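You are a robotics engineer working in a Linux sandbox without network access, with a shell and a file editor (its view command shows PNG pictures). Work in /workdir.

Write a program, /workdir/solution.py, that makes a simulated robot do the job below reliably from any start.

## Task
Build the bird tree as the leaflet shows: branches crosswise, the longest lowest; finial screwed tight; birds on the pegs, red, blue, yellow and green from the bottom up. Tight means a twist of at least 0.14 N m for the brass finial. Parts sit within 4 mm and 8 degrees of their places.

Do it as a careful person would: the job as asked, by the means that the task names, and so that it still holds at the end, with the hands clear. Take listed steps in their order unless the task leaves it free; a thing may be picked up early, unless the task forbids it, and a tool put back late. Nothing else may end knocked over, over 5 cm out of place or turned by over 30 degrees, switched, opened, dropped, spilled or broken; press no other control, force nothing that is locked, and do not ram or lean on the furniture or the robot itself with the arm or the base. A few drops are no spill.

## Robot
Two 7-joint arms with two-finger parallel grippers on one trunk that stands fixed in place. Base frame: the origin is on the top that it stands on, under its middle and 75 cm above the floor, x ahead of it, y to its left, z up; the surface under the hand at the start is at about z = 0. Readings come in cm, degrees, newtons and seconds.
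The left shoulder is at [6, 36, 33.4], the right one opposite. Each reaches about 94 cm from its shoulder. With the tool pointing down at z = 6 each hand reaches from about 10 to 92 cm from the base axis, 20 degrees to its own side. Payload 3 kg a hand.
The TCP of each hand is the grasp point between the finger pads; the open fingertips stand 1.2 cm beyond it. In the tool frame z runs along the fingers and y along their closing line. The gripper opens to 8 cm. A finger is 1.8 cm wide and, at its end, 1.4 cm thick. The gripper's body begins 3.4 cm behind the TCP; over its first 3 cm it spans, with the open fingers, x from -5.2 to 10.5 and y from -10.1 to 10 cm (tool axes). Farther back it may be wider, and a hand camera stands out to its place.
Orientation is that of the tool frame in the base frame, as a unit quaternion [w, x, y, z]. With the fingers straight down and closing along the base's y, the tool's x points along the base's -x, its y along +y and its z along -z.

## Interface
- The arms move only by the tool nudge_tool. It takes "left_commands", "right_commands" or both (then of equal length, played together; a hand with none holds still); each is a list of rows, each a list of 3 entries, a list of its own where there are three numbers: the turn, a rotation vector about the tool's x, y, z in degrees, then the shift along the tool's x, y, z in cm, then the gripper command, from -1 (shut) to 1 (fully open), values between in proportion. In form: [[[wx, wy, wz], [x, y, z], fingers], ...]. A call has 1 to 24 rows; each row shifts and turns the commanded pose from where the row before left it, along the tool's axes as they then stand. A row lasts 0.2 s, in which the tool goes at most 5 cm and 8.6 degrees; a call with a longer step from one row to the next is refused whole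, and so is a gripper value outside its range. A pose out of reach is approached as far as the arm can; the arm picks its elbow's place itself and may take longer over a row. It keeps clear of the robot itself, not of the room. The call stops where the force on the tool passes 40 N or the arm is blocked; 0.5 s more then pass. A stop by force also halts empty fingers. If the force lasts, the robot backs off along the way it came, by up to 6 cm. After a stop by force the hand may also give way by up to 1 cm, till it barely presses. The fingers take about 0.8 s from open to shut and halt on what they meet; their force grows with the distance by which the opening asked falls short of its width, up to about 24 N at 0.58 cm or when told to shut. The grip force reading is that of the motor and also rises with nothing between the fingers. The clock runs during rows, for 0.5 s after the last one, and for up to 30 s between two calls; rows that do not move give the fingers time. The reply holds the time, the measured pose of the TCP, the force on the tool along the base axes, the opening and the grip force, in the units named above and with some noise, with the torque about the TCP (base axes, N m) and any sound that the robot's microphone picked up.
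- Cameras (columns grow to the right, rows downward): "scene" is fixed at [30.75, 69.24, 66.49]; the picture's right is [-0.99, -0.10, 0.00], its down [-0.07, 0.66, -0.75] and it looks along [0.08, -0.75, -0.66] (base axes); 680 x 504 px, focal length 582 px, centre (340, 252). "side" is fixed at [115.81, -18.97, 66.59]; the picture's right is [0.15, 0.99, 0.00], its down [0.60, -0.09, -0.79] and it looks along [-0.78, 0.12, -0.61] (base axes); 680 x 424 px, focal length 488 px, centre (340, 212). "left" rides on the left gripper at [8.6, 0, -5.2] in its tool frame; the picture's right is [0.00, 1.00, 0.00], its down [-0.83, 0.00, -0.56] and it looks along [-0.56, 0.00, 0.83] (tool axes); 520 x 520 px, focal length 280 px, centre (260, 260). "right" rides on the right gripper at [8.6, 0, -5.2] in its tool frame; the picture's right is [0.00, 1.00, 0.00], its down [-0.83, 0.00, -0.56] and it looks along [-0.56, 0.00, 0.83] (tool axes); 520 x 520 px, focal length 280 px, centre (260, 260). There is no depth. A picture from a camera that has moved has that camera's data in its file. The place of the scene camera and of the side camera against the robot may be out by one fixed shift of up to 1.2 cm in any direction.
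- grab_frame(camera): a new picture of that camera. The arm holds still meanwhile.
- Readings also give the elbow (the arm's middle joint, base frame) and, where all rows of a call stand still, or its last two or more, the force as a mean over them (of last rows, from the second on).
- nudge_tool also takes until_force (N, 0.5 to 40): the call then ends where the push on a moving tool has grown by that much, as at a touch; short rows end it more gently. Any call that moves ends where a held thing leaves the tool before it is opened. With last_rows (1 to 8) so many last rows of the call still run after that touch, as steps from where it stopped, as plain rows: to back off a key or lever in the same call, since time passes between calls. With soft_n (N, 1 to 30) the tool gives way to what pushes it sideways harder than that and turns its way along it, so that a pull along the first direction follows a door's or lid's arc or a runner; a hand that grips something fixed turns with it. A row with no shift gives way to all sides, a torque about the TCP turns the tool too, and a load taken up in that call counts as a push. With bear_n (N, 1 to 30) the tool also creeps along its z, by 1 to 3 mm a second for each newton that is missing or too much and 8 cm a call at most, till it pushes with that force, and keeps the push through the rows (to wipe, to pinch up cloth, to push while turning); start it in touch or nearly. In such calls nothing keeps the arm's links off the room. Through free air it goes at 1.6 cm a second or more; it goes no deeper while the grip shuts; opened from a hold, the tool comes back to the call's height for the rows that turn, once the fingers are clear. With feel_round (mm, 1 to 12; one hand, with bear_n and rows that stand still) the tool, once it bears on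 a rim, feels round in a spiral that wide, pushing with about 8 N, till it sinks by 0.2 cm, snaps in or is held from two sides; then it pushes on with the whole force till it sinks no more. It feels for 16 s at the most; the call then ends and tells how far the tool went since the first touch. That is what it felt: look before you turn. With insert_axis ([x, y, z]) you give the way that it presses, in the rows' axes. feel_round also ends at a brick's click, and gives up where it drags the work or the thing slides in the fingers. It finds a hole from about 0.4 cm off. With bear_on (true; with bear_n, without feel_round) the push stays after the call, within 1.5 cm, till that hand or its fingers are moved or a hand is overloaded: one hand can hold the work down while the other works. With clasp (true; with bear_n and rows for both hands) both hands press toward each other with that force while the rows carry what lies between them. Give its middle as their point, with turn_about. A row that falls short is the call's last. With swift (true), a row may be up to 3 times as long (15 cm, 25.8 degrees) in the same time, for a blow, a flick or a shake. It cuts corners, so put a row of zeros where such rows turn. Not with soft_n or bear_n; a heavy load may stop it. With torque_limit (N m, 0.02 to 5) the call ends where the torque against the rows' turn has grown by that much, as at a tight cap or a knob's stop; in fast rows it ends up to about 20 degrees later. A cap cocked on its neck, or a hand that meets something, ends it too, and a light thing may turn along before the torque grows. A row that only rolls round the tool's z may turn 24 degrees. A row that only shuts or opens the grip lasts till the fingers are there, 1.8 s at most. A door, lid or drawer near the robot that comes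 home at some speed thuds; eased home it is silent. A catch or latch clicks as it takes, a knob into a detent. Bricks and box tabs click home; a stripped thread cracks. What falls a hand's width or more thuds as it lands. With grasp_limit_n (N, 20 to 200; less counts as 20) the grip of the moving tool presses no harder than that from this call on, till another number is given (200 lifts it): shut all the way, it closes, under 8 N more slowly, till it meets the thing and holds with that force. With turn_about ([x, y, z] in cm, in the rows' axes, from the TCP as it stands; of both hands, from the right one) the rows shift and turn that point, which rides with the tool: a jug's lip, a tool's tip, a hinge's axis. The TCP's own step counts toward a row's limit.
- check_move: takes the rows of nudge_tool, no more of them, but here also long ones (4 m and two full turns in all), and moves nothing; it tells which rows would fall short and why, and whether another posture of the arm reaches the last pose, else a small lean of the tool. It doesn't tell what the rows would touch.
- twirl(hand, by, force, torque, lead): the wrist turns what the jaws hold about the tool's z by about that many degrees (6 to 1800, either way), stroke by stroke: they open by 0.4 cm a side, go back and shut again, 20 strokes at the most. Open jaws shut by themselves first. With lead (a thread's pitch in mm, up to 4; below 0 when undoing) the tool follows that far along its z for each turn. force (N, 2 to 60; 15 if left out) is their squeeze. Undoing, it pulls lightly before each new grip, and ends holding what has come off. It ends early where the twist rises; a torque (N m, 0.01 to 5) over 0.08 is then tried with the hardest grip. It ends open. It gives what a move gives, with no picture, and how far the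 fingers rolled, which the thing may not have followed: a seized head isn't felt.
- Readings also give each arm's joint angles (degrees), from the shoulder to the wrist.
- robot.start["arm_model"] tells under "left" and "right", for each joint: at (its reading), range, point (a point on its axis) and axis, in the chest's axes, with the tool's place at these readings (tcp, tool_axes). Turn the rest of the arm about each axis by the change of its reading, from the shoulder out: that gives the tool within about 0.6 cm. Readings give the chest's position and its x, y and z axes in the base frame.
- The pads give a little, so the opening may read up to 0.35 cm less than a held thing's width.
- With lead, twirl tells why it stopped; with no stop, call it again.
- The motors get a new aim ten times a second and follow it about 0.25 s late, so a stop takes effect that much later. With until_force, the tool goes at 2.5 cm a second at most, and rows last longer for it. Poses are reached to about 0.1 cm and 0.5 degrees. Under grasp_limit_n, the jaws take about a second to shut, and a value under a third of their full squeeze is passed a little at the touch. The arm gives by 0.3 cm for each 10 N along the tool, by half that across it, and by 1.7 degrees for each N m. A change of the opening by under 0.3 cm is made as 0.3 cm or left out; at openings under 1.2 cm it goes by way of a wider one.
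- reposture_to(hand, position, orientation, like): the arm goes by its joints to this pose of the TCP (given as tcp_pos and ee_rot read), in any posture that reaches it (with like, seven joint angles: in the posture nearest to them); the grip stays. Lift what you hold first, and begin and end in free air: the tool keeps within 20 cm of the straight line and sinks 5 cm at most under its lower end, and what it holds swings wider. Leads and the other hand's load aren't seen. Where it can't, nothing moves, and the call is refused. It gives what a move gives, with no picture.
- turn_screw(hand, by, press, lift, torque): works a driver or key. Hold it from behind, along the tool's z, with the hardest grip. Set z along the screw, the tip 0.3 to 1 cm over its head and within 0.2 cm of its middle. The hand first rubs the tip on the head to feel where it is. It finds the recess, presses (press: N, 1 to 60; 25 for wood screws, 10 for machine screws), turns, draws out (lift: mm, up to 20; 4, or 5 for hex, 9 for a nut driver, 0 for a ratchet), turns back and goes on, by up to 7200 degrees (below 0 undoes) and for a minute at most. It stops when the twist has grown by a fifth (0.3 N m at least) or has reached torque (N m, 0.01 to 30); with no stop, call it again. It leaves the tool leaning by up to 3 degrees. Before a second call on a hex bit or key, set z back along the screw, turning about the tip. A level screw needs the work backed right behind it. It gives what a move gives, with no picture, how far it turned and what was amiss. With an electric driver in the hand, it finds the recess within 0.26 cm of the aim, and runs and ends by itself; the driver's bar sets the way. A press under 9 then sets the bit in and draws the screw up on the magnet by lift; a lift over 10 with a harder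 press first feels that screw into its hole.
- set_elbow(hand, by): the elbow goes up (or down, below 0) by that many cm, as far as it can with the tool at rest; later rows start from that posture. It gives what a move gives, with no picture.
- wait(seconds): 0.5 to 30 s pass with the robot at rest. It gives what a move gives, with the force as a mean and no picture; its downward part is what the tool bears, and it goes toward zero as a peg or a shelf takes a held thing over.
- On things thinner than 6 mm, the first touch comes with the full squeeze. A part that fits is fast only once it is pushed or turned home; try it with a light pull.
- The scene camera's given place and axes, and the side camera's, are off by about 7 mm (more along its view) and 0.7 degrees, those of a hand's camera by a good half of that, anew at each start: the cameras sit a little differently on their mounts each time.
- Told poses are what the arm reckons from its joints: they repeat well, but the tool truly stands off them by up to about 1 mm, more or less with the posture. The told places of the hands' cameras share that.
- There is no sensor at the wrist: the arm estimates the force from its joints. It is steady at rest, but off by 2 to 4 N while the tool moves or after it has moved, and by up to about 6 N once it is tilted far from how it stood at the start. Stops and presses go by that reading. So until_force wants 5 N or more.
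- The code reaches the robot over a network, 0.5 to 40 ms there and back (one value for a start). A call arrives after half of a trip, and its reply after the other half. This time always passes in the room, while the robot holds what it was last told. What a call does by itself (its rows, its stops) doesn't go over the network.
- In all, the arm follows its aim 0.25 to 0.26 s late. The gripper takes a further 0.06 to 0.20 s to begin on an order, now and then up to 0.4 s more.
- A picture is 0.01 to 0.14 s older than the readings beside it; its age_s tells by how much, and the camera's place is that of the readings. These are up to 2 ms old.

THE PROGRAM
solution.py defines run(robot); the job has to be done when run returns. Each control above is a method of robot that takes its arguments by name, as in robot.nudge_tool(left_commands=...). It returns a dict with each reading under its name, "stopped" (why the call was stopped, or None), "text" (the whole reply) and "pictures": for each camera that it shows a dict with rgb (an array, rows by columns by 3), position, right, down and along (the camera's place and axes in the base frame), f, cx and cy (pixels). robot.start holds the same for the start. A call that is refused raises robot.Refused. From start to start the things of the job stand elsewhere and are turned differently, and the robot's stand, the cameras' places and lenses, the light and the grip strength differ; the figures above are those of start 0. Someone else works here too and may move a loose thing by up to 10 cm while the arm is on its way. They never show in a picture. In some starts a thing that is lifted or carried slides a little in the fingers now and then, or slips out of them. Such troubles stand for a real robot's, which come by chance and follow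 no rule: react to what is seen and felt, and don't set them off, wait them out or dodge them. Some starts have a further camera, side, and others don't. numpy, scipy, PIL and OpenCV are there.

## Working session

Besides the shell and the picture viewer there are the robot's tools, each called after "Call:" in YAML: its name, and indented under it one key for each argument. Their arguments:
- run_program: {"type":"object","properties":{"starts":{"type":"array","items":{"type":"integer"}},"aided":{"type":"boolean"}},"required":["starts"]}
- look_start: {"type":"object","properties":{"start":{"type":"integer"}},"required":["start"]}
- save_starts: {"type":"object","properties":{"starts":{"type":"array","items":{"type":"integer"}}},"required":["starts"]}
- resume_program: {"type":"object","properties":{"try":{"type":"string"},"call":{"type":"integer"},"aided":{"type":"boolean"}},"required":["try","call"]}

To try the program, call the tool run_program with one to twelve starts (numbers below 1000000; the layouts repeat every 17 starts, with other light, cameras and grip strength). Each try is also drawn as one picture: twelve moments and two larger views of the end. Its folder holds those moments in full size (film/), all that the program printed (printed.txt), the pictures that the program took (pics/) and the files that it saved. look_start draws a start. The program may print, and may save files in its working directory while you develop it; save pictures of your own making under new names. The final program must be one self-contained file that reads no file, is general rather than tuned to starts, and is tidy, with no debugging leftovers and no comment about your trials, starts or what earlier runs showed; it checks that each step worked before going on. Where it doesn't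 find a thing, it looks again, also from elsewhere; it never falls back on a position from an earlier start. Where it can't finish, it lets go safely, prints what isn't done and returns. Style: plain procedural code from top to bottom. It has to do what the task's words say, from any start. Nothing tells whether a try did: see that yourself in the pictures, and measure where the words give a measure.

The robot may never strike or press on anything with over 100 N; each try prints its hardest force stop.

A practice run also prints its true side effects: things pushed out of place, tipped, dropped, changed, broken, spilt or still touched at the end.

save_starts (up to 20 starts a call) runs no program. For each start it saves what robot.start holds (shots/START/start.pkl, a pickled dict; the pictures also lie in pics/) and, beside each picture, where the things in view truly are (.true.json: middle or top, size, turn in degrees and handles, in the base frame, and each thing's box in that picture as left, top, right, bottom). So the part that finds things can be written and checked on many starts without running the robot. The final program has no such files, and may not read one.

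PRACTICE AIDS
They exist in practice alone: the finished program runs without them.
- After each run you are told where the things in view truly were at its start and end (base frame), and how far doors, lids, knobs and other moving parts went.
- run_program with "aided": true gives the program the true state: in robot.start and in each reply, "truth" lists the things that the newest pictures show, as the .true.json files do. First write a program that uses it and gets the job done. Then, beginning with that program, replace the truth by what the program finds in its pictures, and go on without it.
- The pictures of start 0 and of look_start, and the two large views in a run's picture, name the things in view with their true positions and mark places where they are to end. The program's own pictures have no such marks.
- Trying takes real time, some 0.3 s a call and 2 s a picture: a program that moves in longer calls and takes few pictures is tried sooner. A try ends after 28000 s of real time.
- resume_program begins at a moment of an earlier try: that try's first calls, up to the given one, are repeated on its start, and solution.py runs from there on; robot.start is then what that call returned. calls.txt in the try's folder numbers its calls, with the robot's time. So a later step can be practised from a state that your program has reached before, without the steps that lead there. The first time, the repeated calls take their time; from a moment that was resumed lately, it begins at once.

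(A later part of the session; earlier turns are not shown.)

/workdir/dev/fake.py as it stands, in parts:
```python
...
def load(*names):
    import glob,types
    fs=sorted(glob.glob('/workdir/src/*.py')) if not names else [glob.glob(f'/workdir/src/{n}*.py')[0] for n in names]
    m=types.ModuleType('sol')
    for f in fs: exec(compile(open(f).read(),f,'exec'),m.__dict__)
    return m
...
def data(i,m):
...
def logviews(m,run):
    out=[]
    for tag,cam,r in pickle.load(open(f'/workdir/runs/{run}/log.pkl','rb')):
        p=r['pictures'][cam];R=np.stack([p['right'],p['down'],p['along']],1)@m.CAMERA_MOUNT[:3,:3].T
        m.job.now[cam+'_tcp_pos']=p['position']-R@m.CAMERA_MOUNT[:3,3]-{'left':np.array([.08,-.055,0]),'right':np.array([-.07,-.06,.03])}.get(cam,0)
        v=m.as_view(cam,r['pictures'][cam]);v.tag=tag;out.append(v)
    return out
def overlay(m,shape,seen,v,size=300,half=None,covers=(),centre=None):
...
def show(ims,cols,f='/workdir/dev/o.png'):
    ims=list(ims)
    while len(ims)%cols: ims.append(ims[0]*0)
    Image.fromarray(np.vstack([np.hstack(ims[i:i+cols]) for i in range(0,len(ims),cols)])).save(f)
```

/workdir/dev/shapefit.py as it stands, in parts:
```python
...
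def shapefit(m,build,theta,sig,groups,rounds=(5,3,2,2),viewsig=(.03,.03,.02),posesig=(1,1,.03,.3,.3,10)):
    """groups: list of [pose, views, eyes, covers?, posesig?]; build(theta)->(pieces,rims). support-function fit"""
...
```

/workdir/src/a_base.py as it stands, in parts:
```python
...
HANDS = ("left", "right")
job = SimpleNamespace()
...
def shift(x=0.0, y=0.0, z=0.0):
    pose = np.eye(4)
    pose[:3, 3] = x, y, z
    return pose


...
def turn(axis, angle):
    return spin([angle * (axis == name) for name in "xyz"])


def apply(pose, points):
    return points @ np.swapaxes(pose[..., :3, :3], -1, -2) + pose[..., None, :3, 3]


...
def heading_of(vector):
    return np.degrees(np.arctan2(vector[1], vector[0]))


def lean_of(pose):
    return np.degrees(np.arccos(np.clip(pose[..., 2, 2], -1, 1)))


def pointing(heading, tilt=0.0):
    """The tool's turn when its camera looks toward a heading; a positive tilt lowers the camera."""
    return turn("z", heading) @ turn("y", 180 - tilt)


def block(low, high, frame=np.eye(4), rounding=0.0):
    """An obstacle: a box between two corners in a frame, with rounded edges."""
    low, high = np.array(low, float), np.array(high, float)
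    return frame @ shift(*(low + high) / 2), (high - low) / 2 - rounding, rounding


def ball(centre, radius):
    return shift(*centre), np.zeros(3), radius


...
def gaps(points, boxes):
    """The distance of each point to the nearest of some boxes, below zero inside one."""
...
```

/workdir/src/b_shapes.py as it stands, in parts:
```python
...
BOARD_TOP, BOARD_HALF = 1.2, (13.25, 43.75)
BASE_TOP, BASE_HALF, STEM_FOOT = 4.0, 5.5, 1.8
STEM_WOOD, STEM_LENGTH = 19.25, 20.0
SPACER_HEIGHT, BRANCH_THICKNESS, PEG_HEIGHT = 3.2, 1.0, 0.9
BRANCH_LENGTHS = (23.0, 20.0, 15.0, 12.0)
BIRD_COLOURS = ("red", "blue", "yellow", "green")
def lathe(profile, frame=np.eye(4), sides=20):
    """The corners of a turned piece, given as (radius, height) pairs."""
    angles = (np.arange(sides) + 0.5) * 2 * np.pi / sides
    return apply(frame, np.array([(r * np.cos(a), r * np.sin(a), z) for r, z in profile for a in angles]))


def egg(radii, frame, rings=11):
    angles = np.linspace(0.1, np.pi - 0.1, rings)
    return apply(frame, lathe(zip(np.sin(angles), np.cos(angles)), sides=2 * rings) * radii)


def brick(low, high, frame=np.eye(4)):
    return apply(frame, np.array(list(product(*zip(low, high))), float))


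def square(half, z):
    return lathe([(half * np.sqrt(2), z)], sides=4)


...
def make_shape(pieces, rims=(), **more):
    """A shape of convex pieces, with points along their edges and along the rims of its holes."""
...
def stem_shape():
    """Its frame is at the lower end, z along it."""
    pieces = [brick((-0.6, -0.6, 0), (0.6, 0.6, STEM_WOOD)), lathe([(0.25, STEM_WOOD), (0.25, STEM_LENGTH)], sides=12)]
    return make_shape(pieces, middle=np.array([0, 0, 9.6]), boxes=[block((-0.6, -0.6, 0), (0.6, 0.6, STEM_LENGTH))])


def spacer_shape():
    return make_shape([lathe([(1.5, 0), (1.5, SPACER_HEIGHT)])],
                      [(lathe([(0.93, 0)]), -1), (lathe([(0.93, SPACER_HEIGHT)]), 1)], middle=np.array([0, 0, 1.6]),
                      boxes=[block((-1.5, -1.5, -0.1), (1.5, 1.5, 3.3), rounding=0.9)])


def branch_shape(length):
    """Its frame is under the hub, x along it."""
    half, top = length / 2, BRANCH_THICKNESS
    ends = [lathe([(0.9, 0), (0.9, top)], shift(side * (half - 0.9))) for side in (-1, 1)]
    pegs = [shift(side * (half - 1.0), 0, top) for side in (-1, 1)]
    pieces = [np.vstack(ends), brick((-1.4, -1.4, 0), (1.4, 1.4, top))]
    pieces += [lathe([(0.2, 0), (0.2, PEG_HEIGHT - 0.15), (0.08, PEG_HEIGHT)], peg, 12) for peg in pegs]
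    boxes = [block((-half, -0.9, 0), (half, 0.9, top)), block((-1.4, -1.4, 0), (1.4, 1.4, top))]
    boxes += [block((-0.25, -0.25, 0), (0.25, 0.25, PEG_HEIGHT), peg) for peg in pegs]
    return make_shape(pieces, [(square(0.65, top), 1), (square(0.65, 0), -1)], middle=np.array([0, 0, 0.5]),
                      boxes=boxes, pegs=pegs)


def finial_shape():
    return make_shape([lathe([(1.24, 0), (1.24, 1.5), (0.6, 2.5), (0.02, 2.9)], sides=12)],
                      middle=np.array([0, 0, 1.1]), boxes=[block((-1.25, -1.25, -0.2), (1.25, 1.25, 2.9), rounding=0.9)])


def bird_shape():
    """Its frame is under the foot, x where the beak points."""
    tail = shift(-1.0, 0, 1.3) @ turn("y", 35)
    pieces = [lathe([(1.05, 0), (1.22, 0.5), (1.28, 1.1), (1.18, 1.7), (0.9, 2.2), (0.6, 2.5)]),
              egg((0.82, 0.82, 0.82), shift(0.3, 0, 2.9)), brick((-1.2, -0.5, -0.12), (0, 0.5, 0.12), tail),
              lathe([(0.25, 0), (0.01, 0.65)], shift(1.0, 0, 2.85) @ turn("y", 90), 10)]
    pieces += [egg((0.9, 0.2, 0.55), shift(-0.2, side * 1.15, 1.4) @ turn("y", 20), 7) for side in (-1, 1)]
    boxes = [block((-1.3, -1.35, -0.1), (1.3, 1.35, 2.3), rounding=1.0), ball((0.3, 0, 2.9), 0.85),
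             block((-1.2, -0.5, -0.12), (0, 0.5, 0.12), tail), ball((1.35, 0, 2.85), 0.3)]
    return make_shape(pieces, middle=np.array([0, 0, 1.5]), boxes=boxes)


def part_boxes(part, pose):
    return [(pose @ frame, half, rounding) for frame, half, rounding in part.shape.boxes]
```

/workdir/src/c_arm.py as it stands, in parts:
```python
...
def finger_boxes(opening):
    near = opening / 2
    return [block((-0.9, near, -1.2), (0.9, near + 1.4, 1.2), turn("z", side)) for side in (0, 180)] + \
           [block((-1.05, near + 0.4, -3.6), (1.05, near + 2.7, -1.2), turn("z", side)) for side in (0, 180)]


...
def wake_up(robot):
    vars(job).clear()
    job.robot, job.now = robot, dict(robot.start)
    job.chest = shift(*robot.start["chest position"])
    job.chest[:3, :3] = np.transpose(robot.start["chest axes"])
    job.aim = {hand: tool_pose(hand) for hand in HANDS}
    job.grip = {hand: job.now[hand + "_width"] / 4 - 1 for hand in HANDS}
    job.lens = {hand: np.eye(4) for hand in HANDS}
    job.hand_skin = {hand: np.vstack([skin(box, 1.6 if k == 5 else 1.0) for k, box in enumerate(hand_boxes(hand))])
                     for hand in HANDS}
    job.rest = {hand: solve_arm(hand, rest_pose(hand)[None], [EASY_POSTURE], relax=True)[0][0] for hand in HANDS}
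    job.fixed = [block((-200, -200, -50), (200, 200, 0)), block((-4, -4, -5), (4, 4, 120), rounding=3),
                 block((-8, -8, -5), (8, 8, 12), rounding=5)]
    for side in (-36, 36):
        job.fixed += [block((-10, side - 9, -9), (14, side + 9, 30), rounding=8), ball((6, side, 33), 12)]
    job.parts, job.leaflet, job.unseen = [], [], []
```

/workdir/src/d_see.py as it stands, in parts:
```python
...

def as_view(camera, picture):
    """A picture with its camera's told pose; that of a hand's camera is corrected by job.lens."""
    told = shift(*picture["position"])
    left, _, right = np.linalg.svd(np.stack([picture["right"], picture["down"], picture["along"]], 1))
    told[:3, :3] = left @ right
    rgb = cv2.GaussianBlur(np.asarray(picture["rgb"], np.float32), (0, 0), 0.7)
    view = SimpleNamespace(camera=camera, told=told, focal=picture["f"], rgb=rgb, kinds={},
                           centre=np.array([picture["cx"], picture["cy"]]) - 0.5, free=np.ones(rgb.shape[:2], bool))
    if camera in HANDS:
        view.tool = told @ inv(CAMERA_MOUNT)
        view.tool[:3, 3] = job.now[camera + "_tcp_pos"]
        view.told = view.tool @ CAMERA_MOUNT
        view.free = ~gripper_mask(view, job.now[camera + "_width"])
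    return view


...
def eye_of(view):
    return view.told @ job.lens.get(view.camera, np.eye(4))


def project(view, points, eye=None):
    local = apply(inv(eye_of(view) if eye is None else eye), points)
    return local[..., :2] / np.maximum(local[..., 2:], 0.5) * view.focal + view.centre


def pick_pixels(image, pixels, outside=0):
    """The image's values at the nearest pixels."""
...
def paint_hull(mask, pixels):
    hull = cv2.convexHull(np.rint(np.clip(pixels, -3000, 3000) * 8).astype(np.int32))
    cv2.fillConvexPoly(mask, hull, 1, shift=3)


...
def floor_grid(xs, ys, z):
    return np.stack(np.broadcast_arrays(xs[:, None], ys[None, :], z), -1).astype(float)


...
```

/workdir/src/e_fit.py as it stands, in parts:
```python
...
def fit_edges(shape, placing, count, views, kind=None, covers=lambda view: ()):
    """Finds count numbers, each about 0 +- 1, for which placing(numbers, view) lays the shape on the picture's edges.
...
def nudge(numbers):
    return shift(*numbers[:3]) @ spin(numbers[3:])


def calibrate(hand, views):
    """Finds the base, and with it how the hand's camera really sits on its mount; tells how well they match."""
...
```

View /workdir/dev/o.png

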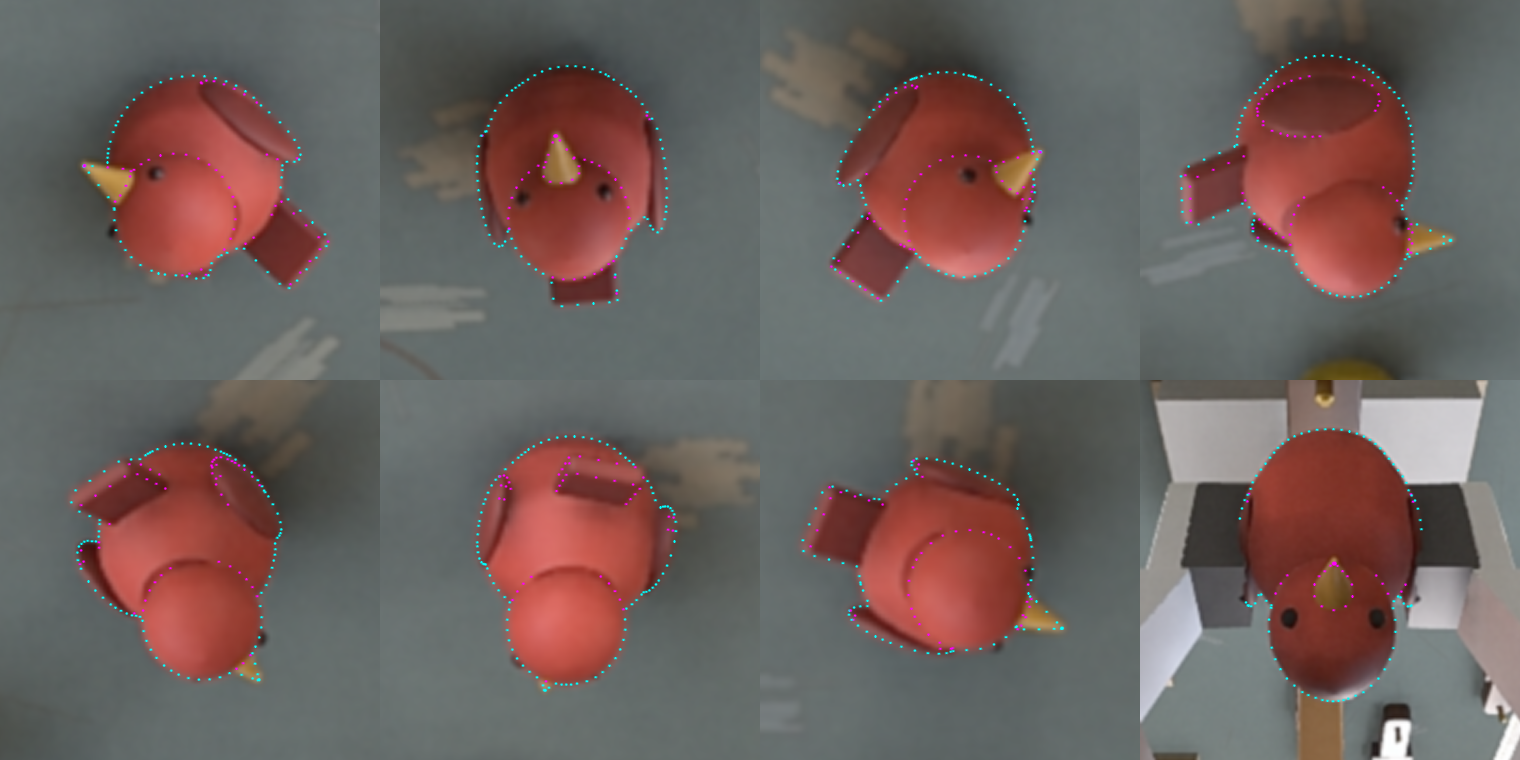

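```bash
cd /workdir && python - <<'E'
s=open('src/b_shapes.py').read()
a=s.index("    tail = shift(-1.0");b=s.index("    return make_shape(pieces, middle=np.array([0, 0, 1.5])")
s=s[:a]+'''    tail = (0, -0.52, -0.13), (1.6, 0.52, 0.13), shift(-2.1, 0, 2.21) @ turn("y", 35)
    body = [(1.4 * np.sqrt(1 - ((z - 1.1) / 1.7) ** 2), z) for z in np.arange(0, 2.8, 0.3)]
    pieces = [lathe(body, sides=24), egg((0.87, 0.87, 0.88), shift(0.3, 0, 2.84), 13), brick(*tail),
              lathe([(0.27, -0.6), (0.01, 0)], shift(1.78, 0, 2.85) @ turn("y", 90), 10)]
    pieces += [egg((0.96, 0.22, 0.61), shift(-0.19, side * 1.26, 1.41) @ turn("y", 22), 9) for side in (-1, 1)]
    boxes = [block((-1.4, -1.4, -0.25), (1.4, 1.4, 2.6), rounding=1.25), ball((0.3, 0, 2.84), 0.87), block(*tail)]
'''+s[b:]
open('src/b_shapes.py','w').write(s)
E
cat > dev/t.py <<'E'
import sys,time;sys.path.insert(0,'/workdir/dev')
from fake import *
from shapefit import *
np.set_printoptions(precision=2,suppress=True,linewidth=150)
m=load();D=data(1,m)
V=logviews(m,'005_start1')
for h in m.HANDS: m.calibrate(h,D['base_'+h]+[v for v in V if v.tag=='base' and v.camera==h])
V=logviews(m,'005_start1');V9=logviews(m,'009_start1')
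sh,tu=m.shift,m.turn
def start(shape,P0,vs,sg=(.3,.3,.03,.3,.3,3)):
    x,q,a=m.fit_edges(shape,lambda x,v:inv(m.eye_of(v))@P0@m.nudge(x*sg),6,vs);P0=P0@m.nudge(x*sg);print('q',round(q,2),P0[:3,3],m.heading_of(P0[:,0]).round(1))
    return [P0,vs,[m.eye_of(v) for v in vs]]
O=[]
def go(build,th,sg,G,pick,**k):
    th,sd,S=shapefit(m,build,th,sg,G);print(th,sd,sep='\n');shape=m.make_shape(*build(th))
    O.extend(overlay(m,shape,S[i][1],S[i][0],320,covers=S[i][2],**k) for i in pick)
# finial
b=lambda t:([m.lathe([(t[0],0),(t[1],t[2]),(t[3],t[4]),(.02,t[5])],sides=24)],())
G=[start(m.finial_shape(),sh(64.7,-14,1.2),[v for v in V if v.tag=='finial'])]
hv=V9[0:2]
for v in hv: v.free[:]=True;v.free[495:]=False
G.append([inv(sh(64.8,-14.07,2.75)@m.pointing(-90))@G[0][0],hv,[inv(v.tool)@m.eye_of(v) for v in hv],m.finger_boxes(2.5),(.15,.1,.1,1,1,1)])
go(b,[1.22,1.22,1.5,.6,2.5,2.9],[.1,.1,.2,.1,.2,.2],G,[0,3,5,7])
b=lambda t:([m.lathe([(t[0],0),(t[0],t[1])],sides=24)],[(m.lathe([(.93,3.2)]),1)])
go(b,[1.5,3.2],[.1,.1],[start(m.spacer_shape(),sh(58.4,1.5,1.2),[v for v in V if v.tag=='spacer'])],[1])
vs=[v for v in V if v.tag=='parts']+[v for v in D['table'] if v.camera=='right'][:4]
for L,P in zip((23,20,15,12),((47,-47),(52.3,-41.5),(57.6,-49),(63.6,-34.7))):
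    def b(t):
        ends=np.vstack([m.brick((-t[0]+t[5],-t[1],0),(t[0]-t[5],t[1],t[2])),m.brick((-t[0],-t[1]+t[5],0),(t[0],t[1]-t[5],t[2])),m.brick((-t[0]+.3*t[5],-t[1]+.3*t[5],0),(t[0]-.3*t[5],t[1]-.3*t[5],t[2]))])
        return [ends,m.brick((-t[3],-t[4],0),(t[3],t[4],t[2]))]+[m.lathe([(t[7],0),(t[7],t[8]-.15),(.08,t[8])],sh(s*t[6],0,t[2]),12) for s in(-1,1)],[(m.square(.65,t[2]),1)]
    G=[start(m.branch_shape(L),sh(*P,1.2)@tu('z',90),vs)+[(),(.3,.3,.05,.3,.1,1)]]
    go(b,[L/2,.9,1,1.4,1.4,.6,L/2-1,.2,.9],[.2,.1,.1,.1,.1,.2,.2,.05,.1],G,[1,4] if L in(23,12) else [],half=3,centre=(L/2-1.5,0,1))
b=lambda t:([m.brick((-t[0],-t[0],0),(t[0],t[0],t[1])),m.lathe([(t[2],t[1]),(t[2],t[3])],sides=12)],())
G=[start(m.stem_shape(),sh(41.7,-54,2.5)@tu('x',-90),vs,(.3,.05,.3,.3,.3,1))+[(),(.3,.05,.3,.3,.3,1)]]
go(b,[.6,19.25,.25,20],[.05,.2,.05,.2],G,[0,2,4],half=2.5,centre=(0,0,19))
show(O,4)
E
python dev/t.py
```

```text
q 0.71 [ 64.69 -13.99   1.2 ] -1.3
med resid [0.23 0.16 0.15 0.19 0.14 0.18 0.15 0.42 0.4 ]
[1.21 1.21 1.58 0.62 2.54 3.04]
[0.   0.01 0.01 0.02 0.03 0.01]
q 0.81 [58.45  1.56  1.14] 1.3
med resid [0.18 0.14 0.15 0.11]
[1.5  3.16]
[0.01 0.02]
q 0.65 [ 47.02 -46.95   1.07] 89.7
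med resid [0.11 0.24 0.14 0.27 0.33 0.29 0.12 0.24 0.21 0.13 0.2  0.21]
[11.45  0.87  0.95  1.38  1.38  0.56 10.33  0.16  0.86]
[0.01 0.   0.01 0.   0.   0.01 0.01 0.   0.02]
q 0.63 [ 52.36 -41.47   1.1 ] 89.8
med resid [0.2  0.24 0.14 0.32 0.35 0.31 0.17 0.15 0.16 0.13 0.1  0.23 0.15]
[9.99 0.88 0.9  1.39 1.39 0.57 8.88 0.14 0.83]
[0.01 0.   0.01 0.   0.   0.01 0.01 0.   0.01]
q 0.65 [ 57.52 -49.03   1.12] 89.6
med resid [0.14 0.23 0.21 0.16 0.16 0.37 0.19 0.24 0.12 0.2  0.15]
[7.56 0.88 0.91 1.4  1.39 0.54 6.41 0.18 0.95]
[0.01 0.   0.01 0.   0.   0.01 0.01 0.   0.01]
q 0.58 [ 63.7  -34.77   1.22] 90.0
med resid [0.19 0.2  0.16 0.17 0.22 0.25 0.33 0.26 0.16 0.19 0.2 ]
[5.98 0.87 0.92 1.39 1.39 0.59 4.91 0.09 0.81]
[0.01 0.   0.01 0.   0.   0.01 0.01 0.   0.02]
q 0.6 [ 41.67 -54.     2.31] -0.1
med resid [0.2  0.23 0.08 0.11 0.11 0.13 0.21 0.11 0.1  0.16 0.16]
[ 0.57 19.15  0.26 19.91]
[0.   0.02 0.   0.03]
```

View /workdir/dev/o.png

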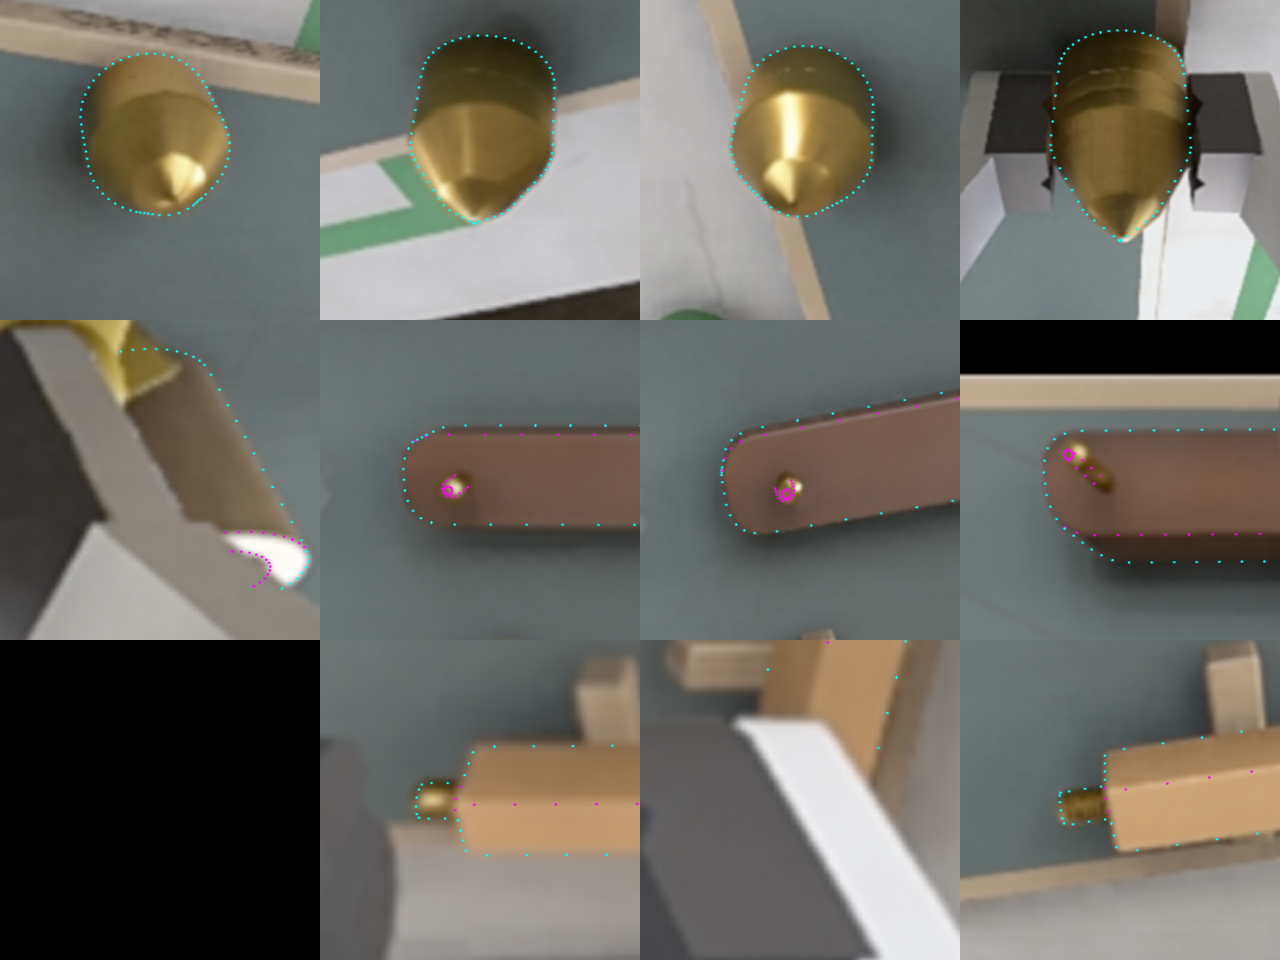

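```bash
cd /workdir && python - <<'E'
s=open('src/b_shapes.py').read()
s=s.replace("STEM_WOOD, STEM_LENGTH = 19.25, 20.0","STEM_WOOD, STEM_LENGTH = 19.2, 20.0")
s=s.replace("3.2, 1.0, 0.9","3.2, 1.0, 0.85")
s=s.replace("brick((-0.6, -0.6, 0), (0.6, 0.6, STEM_WOOD))","brick((-0.58, -0.58, 0.02), (0.58, 0.58, STEM_WOOD - 0.02))")
s=s.replace("""    ends = [lathe([(0.9, 0), (0.9, top)], shift(side * (half - 0.9))) for side in (-1, 1)]
    pegs = [shift(side * (half - 1.0), 0, top) for side in (-1, 1)]
    pieces = [np.vstack(ends), brick((-1.4, -1.4, 0), (1.4, 1.4, top))]
""","""    corners = [shift(x * (half - 0.6), y * 0.3) for x, y in product((-1, 1), repeat=2)]
    pegs = [shift(side * (half - 1.1), 0, top) for side in (-1, 1)]
    pieces = [np.vstack([lathe([(0.59, 0.02), (0.59, top - 0.02)], corner, 16) for corner in corners]),
              brick((-1.39, -1.39, 0.02), (1.39, 1.39, top - 0.02))]
""")
s=s.replace("lathe([(0.2, 0), (0.2, PEG_HEIGHT - 0.15), (0.08, PEG_HEIGHT)]","lathe([(0.18, 0), (0.18, PEG_HEIGHT - 0.15), (0.08, PEG_HEIGHT)]")
s=s.replace("[(1.24, 0), (1.24, 1.5), (0.6, 2.5), (0.02, 2.9)], sides=12)","[(1.21, 0), (1.21, 1.58), (0.62, 2.54), (0.02, 3.03)], sides=24)")
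s=s.replace("(1.25, 1.25, 2.9), rounding=0.9","(1.25, 1.25, 3.0), rounding=0.9")
open('src/b_shapes.py','w').write(s)
E
cat >> dev/fake.py <<'E'
import json
def truth(i):
    T={}
    for f in glob.glob(f'/workdir/shots/{i%17}/pics/*.true.json'):
        for t in json.load(open(f))['things']: T[(t['name'],tuple(t['centre']))]=t
    return list(T.values())
STARTS=[1,13,0,4,7,10,11,12]
E
cat > dev/t.py <<'E'
import sys,time;sys.path.insert(0,'/workdir/dev')
from fake import *
np.set_printoptions(precision=2,suppress=True,linewidth=150)
m=load();S={}
for i in STARTS:
    D=data(i,m)
    for h in m.HANDS: m.calibrate(h,D['base_'+h])
    site=m.job.site
    G=m.apply(site,m.floor_grid(np.arange(-12,12.,1),np.arange(-42,42.,1),1.2).reshape(-1,3))
    for h in m.HANDS:
        vs=D['base_'+h]+[v for v in D['table'] if v.camera==h]
        def px(v,P):
            x=m.project(v,P);return m.pick_pixels(v.rgb,x)[m.pick_pixels(v.free,x)]
        B=np.vstack([px(v,G) for v in vs]);wb=np.median(B/B[:,1:2],0)/(.89,1,1.02)
        for v in vs[8:]:
            b=px(v,G);g=np.median(b[:,1])/90
            def add(k,P): S.setdefault(k,[]).append(px(v,np.array(P))/wb/g)
            add('board',G[::5]);add('table',m.apply(site,m.floor_grid(np.arange(15,20.,1),np.arange(-50,50.,3),0).reshape(-1,3)))
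            add('floor',m.apply(site,m.floor_grid(np.arange(24,34.,2),np.arange(-50,50.,3),0).reshape(-1,3)))
            rng=np.random.default_rng(0).uniform(-1,1,(40,3))
            for t in truth(i):
                n=t['name'].split()[-1];c=np.array(t['centre'])
                if n=='bird': add(n,c+rng*.5+(0,0,-.3))
                if n=='spacer': add(n,c+rng*.9)
                if n=='stem': add(n,c+rng*.2+np.outer(rng[:,0]*8,site[:3,1]))
                if n=='branch': a=np.radians(t['yaw']);add(n,c+rng*.3-(0,0,.3)+np.outer(np.sign(rng[:,0])*3+rng[:,1],[np.cos(a),np.sin(a),0]))
            if i==1: add('finial',np.array([64.69,-14,2.5])+np.random.uniform(-.6,.6,(400,3)))
O=[]
for k,P in S.items():
    P=np.vstack(P).astype(np.float32);H=cv2.cvtColor(P[None]/255,cv2.COLOR_RGB2HSV)[0];hue=(H[:,0]+30)%360-30
    im=np.full((400,400,3),255,np.uint8)
    X=np.where(hue<70,(hue+30)*2.8,280+(hue-70)*.5)
    for a in (0,10,20,30,40,50,60): im[:,int((a+30)*2.8)]=200
    im[np.arange(0,400,40)]=200;im[200]=0
    for x,s,vv,c in zip(X,H[:,1],H[:,2],P):
        c=tuple(int(a) for a in np.clip(c,0,255));cv2.circle(im,(int(x),int(199-s*199)),1,c,-1);cv2.circle(im,(int(x),int(399-min(vv,1.24)*160)),1,c,-1)
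    cv2.putText(im,k,(5,15),0,.6,(0,0,0),2);O.append(im)
show(O,4)
E
python dev/t.py
```

```text
(no output)
```

View /workdir/dev/o.png

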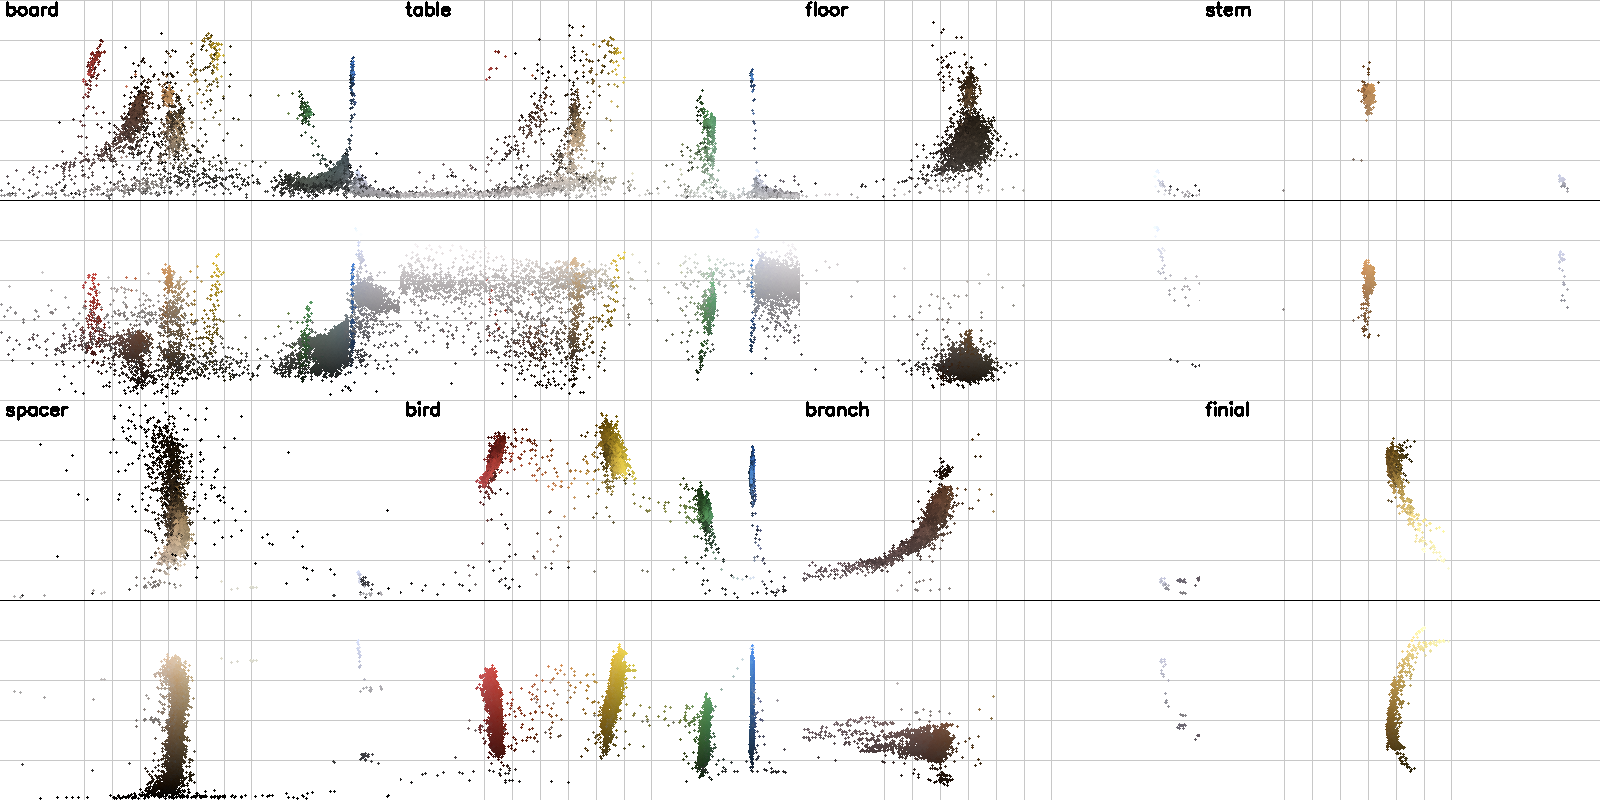

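```bash
cd /workdir && cat >> src/d_see.py <<'E'
def balance_colours(hand, views):
    """Notes the colour cast of a hand's camera, as it shows on the board."""
    grid = apply(job.site, floor_grid(np.arange(-12.0, 12), np.arange(-42.0, 42), BOARD_TOP))
    colours = np.vstack([pick_pixels(view.rgb, project(view, grid))[pick_pixels(view.free, project(view, grid))]
                         for view in views]) + 1
    job.cast[hand] = (np.median(colours / colours[:, 1:2], 0) / (0.89, 1, 1.02)).astype(np.float32)


def kind_mask(view, kind):
    """Where a picture has the colour of a kind of part."""
    if not view.kinds:
        hue, strength, light = np.moveaxis(cv2.cvtColor(view.rgb / job.cast[view.camera], cv2.COLOR_RGB2HSV), -1, 0)
        hue = (hue + 60) % 360 - 60
        view.kinds = {name: (hue > first) & (hue < last) & (strength > weakest) & (strength < strongest) & (light > dark)
                      for name, (first, last, weakest, strongest, dark) in COLOURS.items()}
    return view.kinds[kind]


E
python - <<'E'
s=open('/workdir/src/d_see.py').read()
s=s.replace('''def as_view(''','''# Hue from and to, saturation from and to, least brightness.
COLOURS = {"red": (-12, 11, 0.5, 1, 35), "blue": (200, 228, 0.36, 1, 25), "yellow": (35, 60, 0.5, 1, 35),
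           "green": (95, 145, 0.26, 1, 20), "finial": (34, 60, 0.4, 1, 25), "spacer": (22, 40, 0.16, 0.52, 62),
           "stem": (23, 37, 0.36, 0.7, 62), "branch": (-35, 24, 0.1, 0.62, 25)}


def as_view(''',1)
open('/workdir/src/d_see.py','w').write(s)
s=open('/workdir/src/c_arm.py').read()
s=s.replace("    job.lens = {hand: np.eye(4) for hand in HANDS}\n","    job.lens, job.cast = {hand: np.eye(4) for hand in HANDS}, {}\n")
open('/workdir/src/c_arm.py','w').write(s)
s=open('/workdir/src/b_shapes.py').read()
s=s.replace('''def part_boxes(''','''def kit():
    """All parts in the order in which they go on, each with the level of the tree that it belongs to."""
    def part(name, kind, shape, level):
        return SimpleNamespace(name=name, kind=kind, shape=shape, level=level, pose=None, hand=None, built=False)

    spacer, bird = spacer_shape(), bird_shape()
    parts = [part("stem", "stem", stem_shape(), 0)]
    for level, length in enumerate(BRANCH_LENGTHS):
        parts += [part("spacer %d" % (level + 1), "spacer", spacer, level),
                  part("%d cm branch" % length, "branch", branch_shape(length), level)]
    parts.append(part("finial", "finial", finial_shape(), 4))
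    for (level, colour), which in product(enumerate(BIRD_COLOURS), ("first", "second")):
        parts.append(part("%s %s bird" % (which, colour), colour, bird, level))
    return parts


def furniture(site):
    """The board, the base between its cleats, and the two rests for the stem."""
    (x, y), half = BOARD_HALF, BASE_HALF
    return [block((-x, -y, -1), (x, y, BOARD_TOP), site), block((-half, -half, 0), (half, half, BASE_TOP), site),
            block((-half - 1, -2.8, 0), (half + 1, 2.8, 2.3), site), block((-2.8, -half - 1, 0), (2.8, half + 1, 2.3), site),
            block((-12.6, -33.5, 0), (-9, -32.5, 1.9), site), block((-12.6, -20.9, 0), (-9, -19.9, 1.9), site)]


def part_boxes(''',1)
s=s.replace("middle=np.array([0, 0, 9.6]),","middle=np.array([0, 0, 9.6]), outline=(9.0, 0.65),")
s=s.replace("middle=np.array([0, 0, 1.6]),","middle=np.array([0, 0, 1.6]),\n                      outline=(0, 1.6),")
s=s.replace("boxes=boxes, pegs=pegs","outline=(half - 0.9, 0.95), boxes=boxes, pegs=pegs")
s=s.replace("middle=np.array([0, 0, 1.1]), boxes","middle=np.array([0, 0, 1.2]), outline=(0, 1.25),\n                      boxes")
s=s.replace("middle=np.array([0, 0, 1.5]), boxes","middle=np.array([0, 0, 1.5]), outline=(0, 1.45), boxes")
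open('/workdir/src/b_shapes.py','w').write(s)
E
cat >> src/e_fit.py <<'E'
def covers_for(part):
    """The things that may hide a part, as a function that gives them in a view's camera frame."""
    boxes = [box for other in job.parts if other is not part and other.pose is not None and other.hand is None
             for box in part_boxes(other, other.pose)] + furniture(job.site)[:2] + job.leaflet

    def covers(view):
        back = inv(eye_of(view))
        sight = np.linspace(eye_of(view)[:3, 3], centre_of(part.shape, part.pose), 12)
        size = norm(part.shape.corners - part.shape.middle, axis=1).max()
        return [(back @ box[0], box[1] - 0.1, box[2]) for box in boxes if gaps(sight, [box]).min() < size + 1]

    return covers


def centre_of(shape, pose):
    return apply(pose, shape.middle[None])[..., 0, :]


def fit_pose(shape, pose, views, spread, kind, covers):
    """Fits a shape that may be off a pose by a spread in x, y, z and in turns about them, about its middle."""
    pivot = shift(*centre_of(shape, pose))
    spread = np.array(spread, float)

    def posed(numbers):
        return pivot @ nudge(numbers * spread) @ inv(pivot) @ pose

    numbers, quality, amount = fit_edges(shape, lambda numbers, view: inv(eye_of(view)) @ posed(numbers), 6, views,
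                                         kind, covers)
    return posed(numbers), quality * min(1.0, amount / 120)


E
cat > src/g_find.py <<'E'
# ---------------------------------------------------------------- finding the parts

GRID_STEP = 0.4


def ground_height(points):
    """The height of the table, the board or the base under some points."""
    x, y, _ = np.moveaxis(np.abs(apply(inv(job.site), points)), -1, 0)
    on_board = (x < BOARD_HALF[0]) & (y < BOARD_HALF[1])
    return np.where(np.maximum(x, y) < BASE_HALF, BASE_TOP, BOARD_TOP * on_board)


def locate_leaflet(views):
    """Finds the leaning leaflet by the lines that frame its pictures, and notes it as an obstacle."""
    across, up = np.linspace(-20, 20, 40), np.linspace(1.5, 28.5, 24)
    lines = [(0, y, z) for y in across for z in (0.8, 9.7, 18.5, 27.2)]
    lines += [(0, y, z) for y in (-20.2, -10.1, 0, 10.1, 20.2) for z in up if z < 27 and (z > 9.7 or y < -10 or y > 20)]
    lines = apply(turn("y", -30), np.array(lines))
    ink = []
    for view in views:
        grey = view.rgb.mean(2)
        paper = cv2.morphologyEx(grey, cv2.MORPH_CLOSE, np.ones((7, 7), np.uint8))
        ink.append(np.clip((paper - grey) / 15, 0, 1) * (paper > np.percentile(grey, 65)) * view.free)
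    best = np.array([-17.5, -7.0, 0.0])
    for blur, reach, steps in ((2.5, (5, 13, 7), (21, 41, 11)), (1.0, (0.6, 0.8, 1.2), (9, 9, 9))):
        trials = np.array(list(product(*(np.linspace(b - r, b + r, n) for b, r, n in zip(best, reach, steps)))))
        frames = np.array([job.site @ shift(x, y) @ turn("z", heading) for x, y, heading in trials])
        points = apply(frames, lines)
        match = sum(pick_pixels(cv2.GaussianBlur(marks.astype(np.float32), (0, 0), blur), project(view, points)).mean(1)
                    for view, marks in zip(views, ink))
        best, frame = trials[match.argmax()], frames[match.argmax()]
    job.leaflet = [block((-3, -21.4, -1), (0.3, 21.4, 30.5), frame @ turn("y", -30))]
    return best, match.max()


def top_view(views, kind, height):
    """A grid over the table, at a height above the ground, and how much of a kind's colour the views see there."""
    grid = floor_grid(np.arange(-40, 22, GRID_STEP), np.arange(-60, 59, GRID_STEP), 0)
    grid = apply(job.site, grid)
    grid[..., 2] = ground_height(grid) + height
    seen, coloured = np.zeros((2, *grid.shape[:2]))
    for view in views:
        free = view.free.astype(np.uint8)
        for part in job.parts:
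            if part.pose is not None and (part.built or part.kind == kind):
                for piece in part.shape.pieces:
                    hide = np.zeros_like(free)
                    paint_hull(hide, project(view, apply(part.pose, piece)))
                    free &= 1 - hide
        pixels = project(view, grid)
        weight = pick_pixels(free, pixels) * (25 / norm(grid - eye_of(view)[:3, 3], axis=2)) ** 3
        seen += weight
        coloured += weight * pick_pixels(kind_mask(view, kind), pixels)
    return grid, (coloured / (seen + 0.15)).astype(np.float32)


def likely_places(grid, colour, outline, count):
    """The places and headings where a patch of colour best matches a part's outline, a bar with round ends."""
    half, radius = outline
    ticks = GRID_STEP * np.arange(-int((half + radius + 2) / GRID_STEP), int((half + radius + 2) / GRID_STEP) + 1)
    headings = np.arange(0, 180, 4) if half else [0]
    matches = []
    for heading in headings:
        along, across, _ = np.moveaxis(np.abs(apply(turn("z", -heading), floor_grid(ticks, ticks, 0))), -1, 0)
        beyond = np.hypot(np.maximum(along - half, 0), across) - radius
        inside, around = beyond < 0, (beyond > 0.5) & (beyond < 1.6)
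        zones = [inside, inside & (along >= half - 1), around, around & (along >= half) & (across < radius)]
        weights = sum(sign * zone / zone.sum() for sign, zone in zip((0.5, 0.5, -0.5, -0.5), zones))
        matches.append(cv2.filter2D(colour, -1, weights.astype(np.float32)))
    match, best = np.max(matches, 0), np.argmax(matches, 0)
    places = []
    while len(places) < count and match.max() > 0.17:
        peak = np.unravel_index(match.argmax(), match.shape)
        places.append((grid[peak], headings[best[peak]] + heading_of(job.site[:, 0])))
        match[norm((grid - grid[peak])[..., :2], axis=2) < 2.2 + half / 4] = 0
    return places


def attitudes(kind, heading):
    """The ways in which a part of a kind may lie or stand."""
    if kind == "stem":
        return [turn("z", heading + flip) @ turn("y", 90) for flip in (0, 180)]
    if kind == "branch":
        return [turn("z", heading) @ turn("x", roll) for roll in (0, -25, 25, -55, 55, -90, 90, 180)]
    rolls = range(0, 360, 30) if kind in BIRD_COLOURS else [0]
    return [turn("z", roll) for roll in rolls] + \
           [turn("z", toward) @ turn("y", lean) @ turn("z", roll)
            for lean in ((30, 60, 90) if kind == "spacer" else (50, 100)) for toward in range(0, 360, 24) for roll in rolls]


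def colour_cover(shape, poses, views, kind):
    """For each pose, the share of the shape's corners that the views see in its colour."""
    points = np.vstack([piece.mean(0) + 0.85 * (piece[::len(piece) // 25 + 1] - piece.mean(0)) for piece in shape.pieces])
    seen, coloured = np.zeros((2, len(poses)))
    for view in views:
        pixels = project(view, apply(poses, points))
        free = pick_pixels(view.free, pixels)
        seen += free.sum(1)
        coloured += (free & pick_pixels(kind_mask(view, kind), pixels)).sum(1)
    return coloured / (seen + 1)


def settled(part, pose, views, spread):
    """A loose part's fitted pose and match; one that stands nearly flat on the ground is taken to stand flat."""
    part.pose = pose
    covers = covers_for(part)
    pose, quality = fit_pose(part.shape, pose, views, spread, part.kind, covers)
    if part.kind == "spacer" and lean_of(pose) > 90:
        pose = pose @ shift(z=SPACER_HEIGHT) @ turn("x", 180)
    flat = shift(*centre_of(part.shape, pose)) @ turn("z", heading_of(pose[:, 0])) @ shift(*-part.shape.middle)
    if lean_of(pose) < (2.5 if part.kind == "branch" else 12):
        flat, flat_quality = fit_pose(part.shape, flat, views, (0.1, 0.1, 0.1, 0, 0, 2), part.kind, covers)
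        if flat_quality > 0.9 * quality:
            pose, quality = flat, flat_quality
    part.pose = None
    return pose, quality


def fit_at(part, place, heading, views):
    """The best fit of a part at a place, from the attitudes that cover its colour best, and its match."""
    shape = part.shape
    views = [view for view in views if pick_pixels(view.free, project(view, place[None]))[0]]
    views = sorted(views, key=lambda view: norm(eye_of(view)[:3, 3] - place))[:4]
    poses = np.array([attitude @ shift(*-shape.middle) for attitude in attitudes(part.kind, heading)])
    steps = np.array(list(product((-0.35, 0, 0.35), (-0.35, 0, 0.35), [0])))
    poses = np.array([shift(*(place + step)) @ poses for step in steps])
    corners = apply(poses, shape.corners[::len(shape.corners) // 100 + 1])
    poses[..., 2, 3] += (ground_height(corners) - corners[..., 2]).max(-1) + 0.7 * (part.kind == "stem")
    cover = colour_cover(shape, poses.reshape(-1, 4, 4), views, part.kind).reshape(len(steps), -1)
    poses = poses[cover.argmax(0), np.arange(cover.shape[1])]
    cover = cover.max(0) + 0.04 * (lean_of(poses) < 1)
    long = shape.outline[0] > 0
    best = (None, 0.0)
    for k in np.argsort(-cover)[:5] if len(views) > 1 else ():
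        spread = (0.25, 0.25, 0.35, 2.5, 2.5, 2) if long else (0.2, 0.2, 0.25, 9, 9, 9)
        pose, quality = settled(part, poses[k], views, spread)
        quality *= np.sqrt(colour_cover(shape, pose[None], views, part.kind)[0])
        best = max(best, (pose, quality), key=lambda fit: fit[1])
    return best


def find_parts(parts, views):
    """Gives a pose to each of some parts that the views show."""
    fits = []
    for kind, shape in {(part.kind, id(part.shape)): (part.kind, part.shape) for part in parts}.values():
        alike = [part for part in parts if part.kind == kind and part.shape is shape]
        grid, colour = top_view(views, kind, {"branch": 0.6, "stem": 1.2}.get(kind, 1.4))
        for place, heading in likely_places(grid, colour, shape.outline, len(alike) + 2):
            fits.append((*fit_at(alike[0], place, heading, views), alike))
    job.debug_fits = fits
    for pose, quality, alike in sorted(fits, key=lambda fit: -fit[1]):
        free = [part for part in alike if part.pose is None]
        if free and quality > 0.3:
            taken = [box for part in job.parts if part.pose is not None for box in part_boxes(part, part.pose)]
            if gaps(centre_of(free[0].shape, pose)[None], taken)[0] > 0.3:
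                free[0].pose, free[0].quality = pose, quality


E
cat > dev/t.py <<'E'
import sys,time;sys.path.insert(0,'/workdir/dev')
from fake import *
np.set_printoptions(precision=2,suppress=True,linewidth=170)
m=load();O=[]
for i in ([int(a) for a in sys.argv[1:]] or STARTS):
    D=data(i,m)
    for h in m.HANDS: m.calibrate(h,D['base_'+h]);m.balance_colours(h,D['base_'+h])
    V=D['table']+D['base_left']+D['base_right']
    t=time.time();lf=m.locate_leaflet(D['table']+D['over'][1:3]);t1=time.time()
    m.job.parts=m.kit();m.find_parts(m.job.parts,V);print(i,'leaflet',lf[0],round(lf[1],2),'t',round(t1-t,1),round(time.time()-t1,1))
    T=truth(i);s=''
    for p in m.job.parts:
        if p.pose is None: s+=f' [{p.name} MISSING]';continue
        c=m.apply(p.pose,np.array([[-.39,0,1.86]]))[0] if p.kind in m.BIRD_COLOURS else m.centre_of(p.shape,p.pose)
        t=min(T,key=lambda t:np.linalg.norm(c[:2]-t['centre'][:2]));e=np.linalg.norm(c[:2]-t['centre'][:2])
        l=m.lean_of(p.pose);dy=(m.heading_of(p.pose[:,0])-t['yaw']+90+180)%360-180 if p.kind in m.BIRD_COLOURS and l<5 else 0
        s+=f" {p.kind[:3]} {p.quality:.2f}"+(f" e{e:.1f}" if .25<e and p.name not in('finial','15 cm branch') else '')+(f" l{l:.0f}/{t.get('tilt')}" if l>3 or (e<1 and t.get('tilt',0)>3) else '')+(f" y{dy:.0f}" if abs(dy)>6 else '')+';'
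    print(s);print('   rejected',sorted([(round(float(q),2),a[0].kind[:3]) for P,q,a in m.job.debug_fits if not any(p.pose is P for p in a)])[::-1][:7])
E
python dev/t.py 1 13
```

```text
1 leaflet [-17.35  -7.65   2.3 ] 0.68 t 1.7 29.1
 ste 0.47 e0.5 l93/90; spa 0.67 e0.3 l89/90; bra 0.64 l179/0; spa 0.53; bra 0.73 l179/0; spa 0.51; bra 0.59 l180/0; spa 0.50 l89/90; bra 0.62 l178/0; fin 0.71; red 0.39 e0.5 l9/0; red 0.36 e0.8 l16/0; blu 0.47; [second blue bird MISSING] yel 0.54; yel 0.34 e0.6 l45/0; gre 0.48 l14/0; gre 0.42 e0.9 l13/0;
   rejected [(0.52, 'bra'), (0.47, 'fin'), (0.45, 'fin'), (0.42, 'ste'), (0.42, 'bra'), (0.38, 'bra'), (0.36, 'bra')]
13 leaflet [-18.5  -9.6   0.6] 0.53 t 1.7 29.8
 ste 0.58 e1.3 l89/90; spa 0.73; bra 0.59 l180/0; spa 0.63; bra 0.60 l180/0; spa 0.62; bra 0.63 l179/0; spa 0.61 l90/90; bra 0.45 l10/10; fin 0.61; red 0.44 e1.1 l18/0; red 0.43 e1.0 l17/0; blu 0.55; blu 0.38 e0.7 y118; yel 0.51; yel 0.39 e0.9 l16/0; gre 0.43 e1.0 l18/0; gre 0.38 e0.3 l25/93;
   rejected [(0.54, 'fin'), (0.53, 'bra'), (0.51, 'fin'), (0.51, 'bra'), (0.48, 'ste'), (0.38, 'bra'), (0.35, 'bra')]
```

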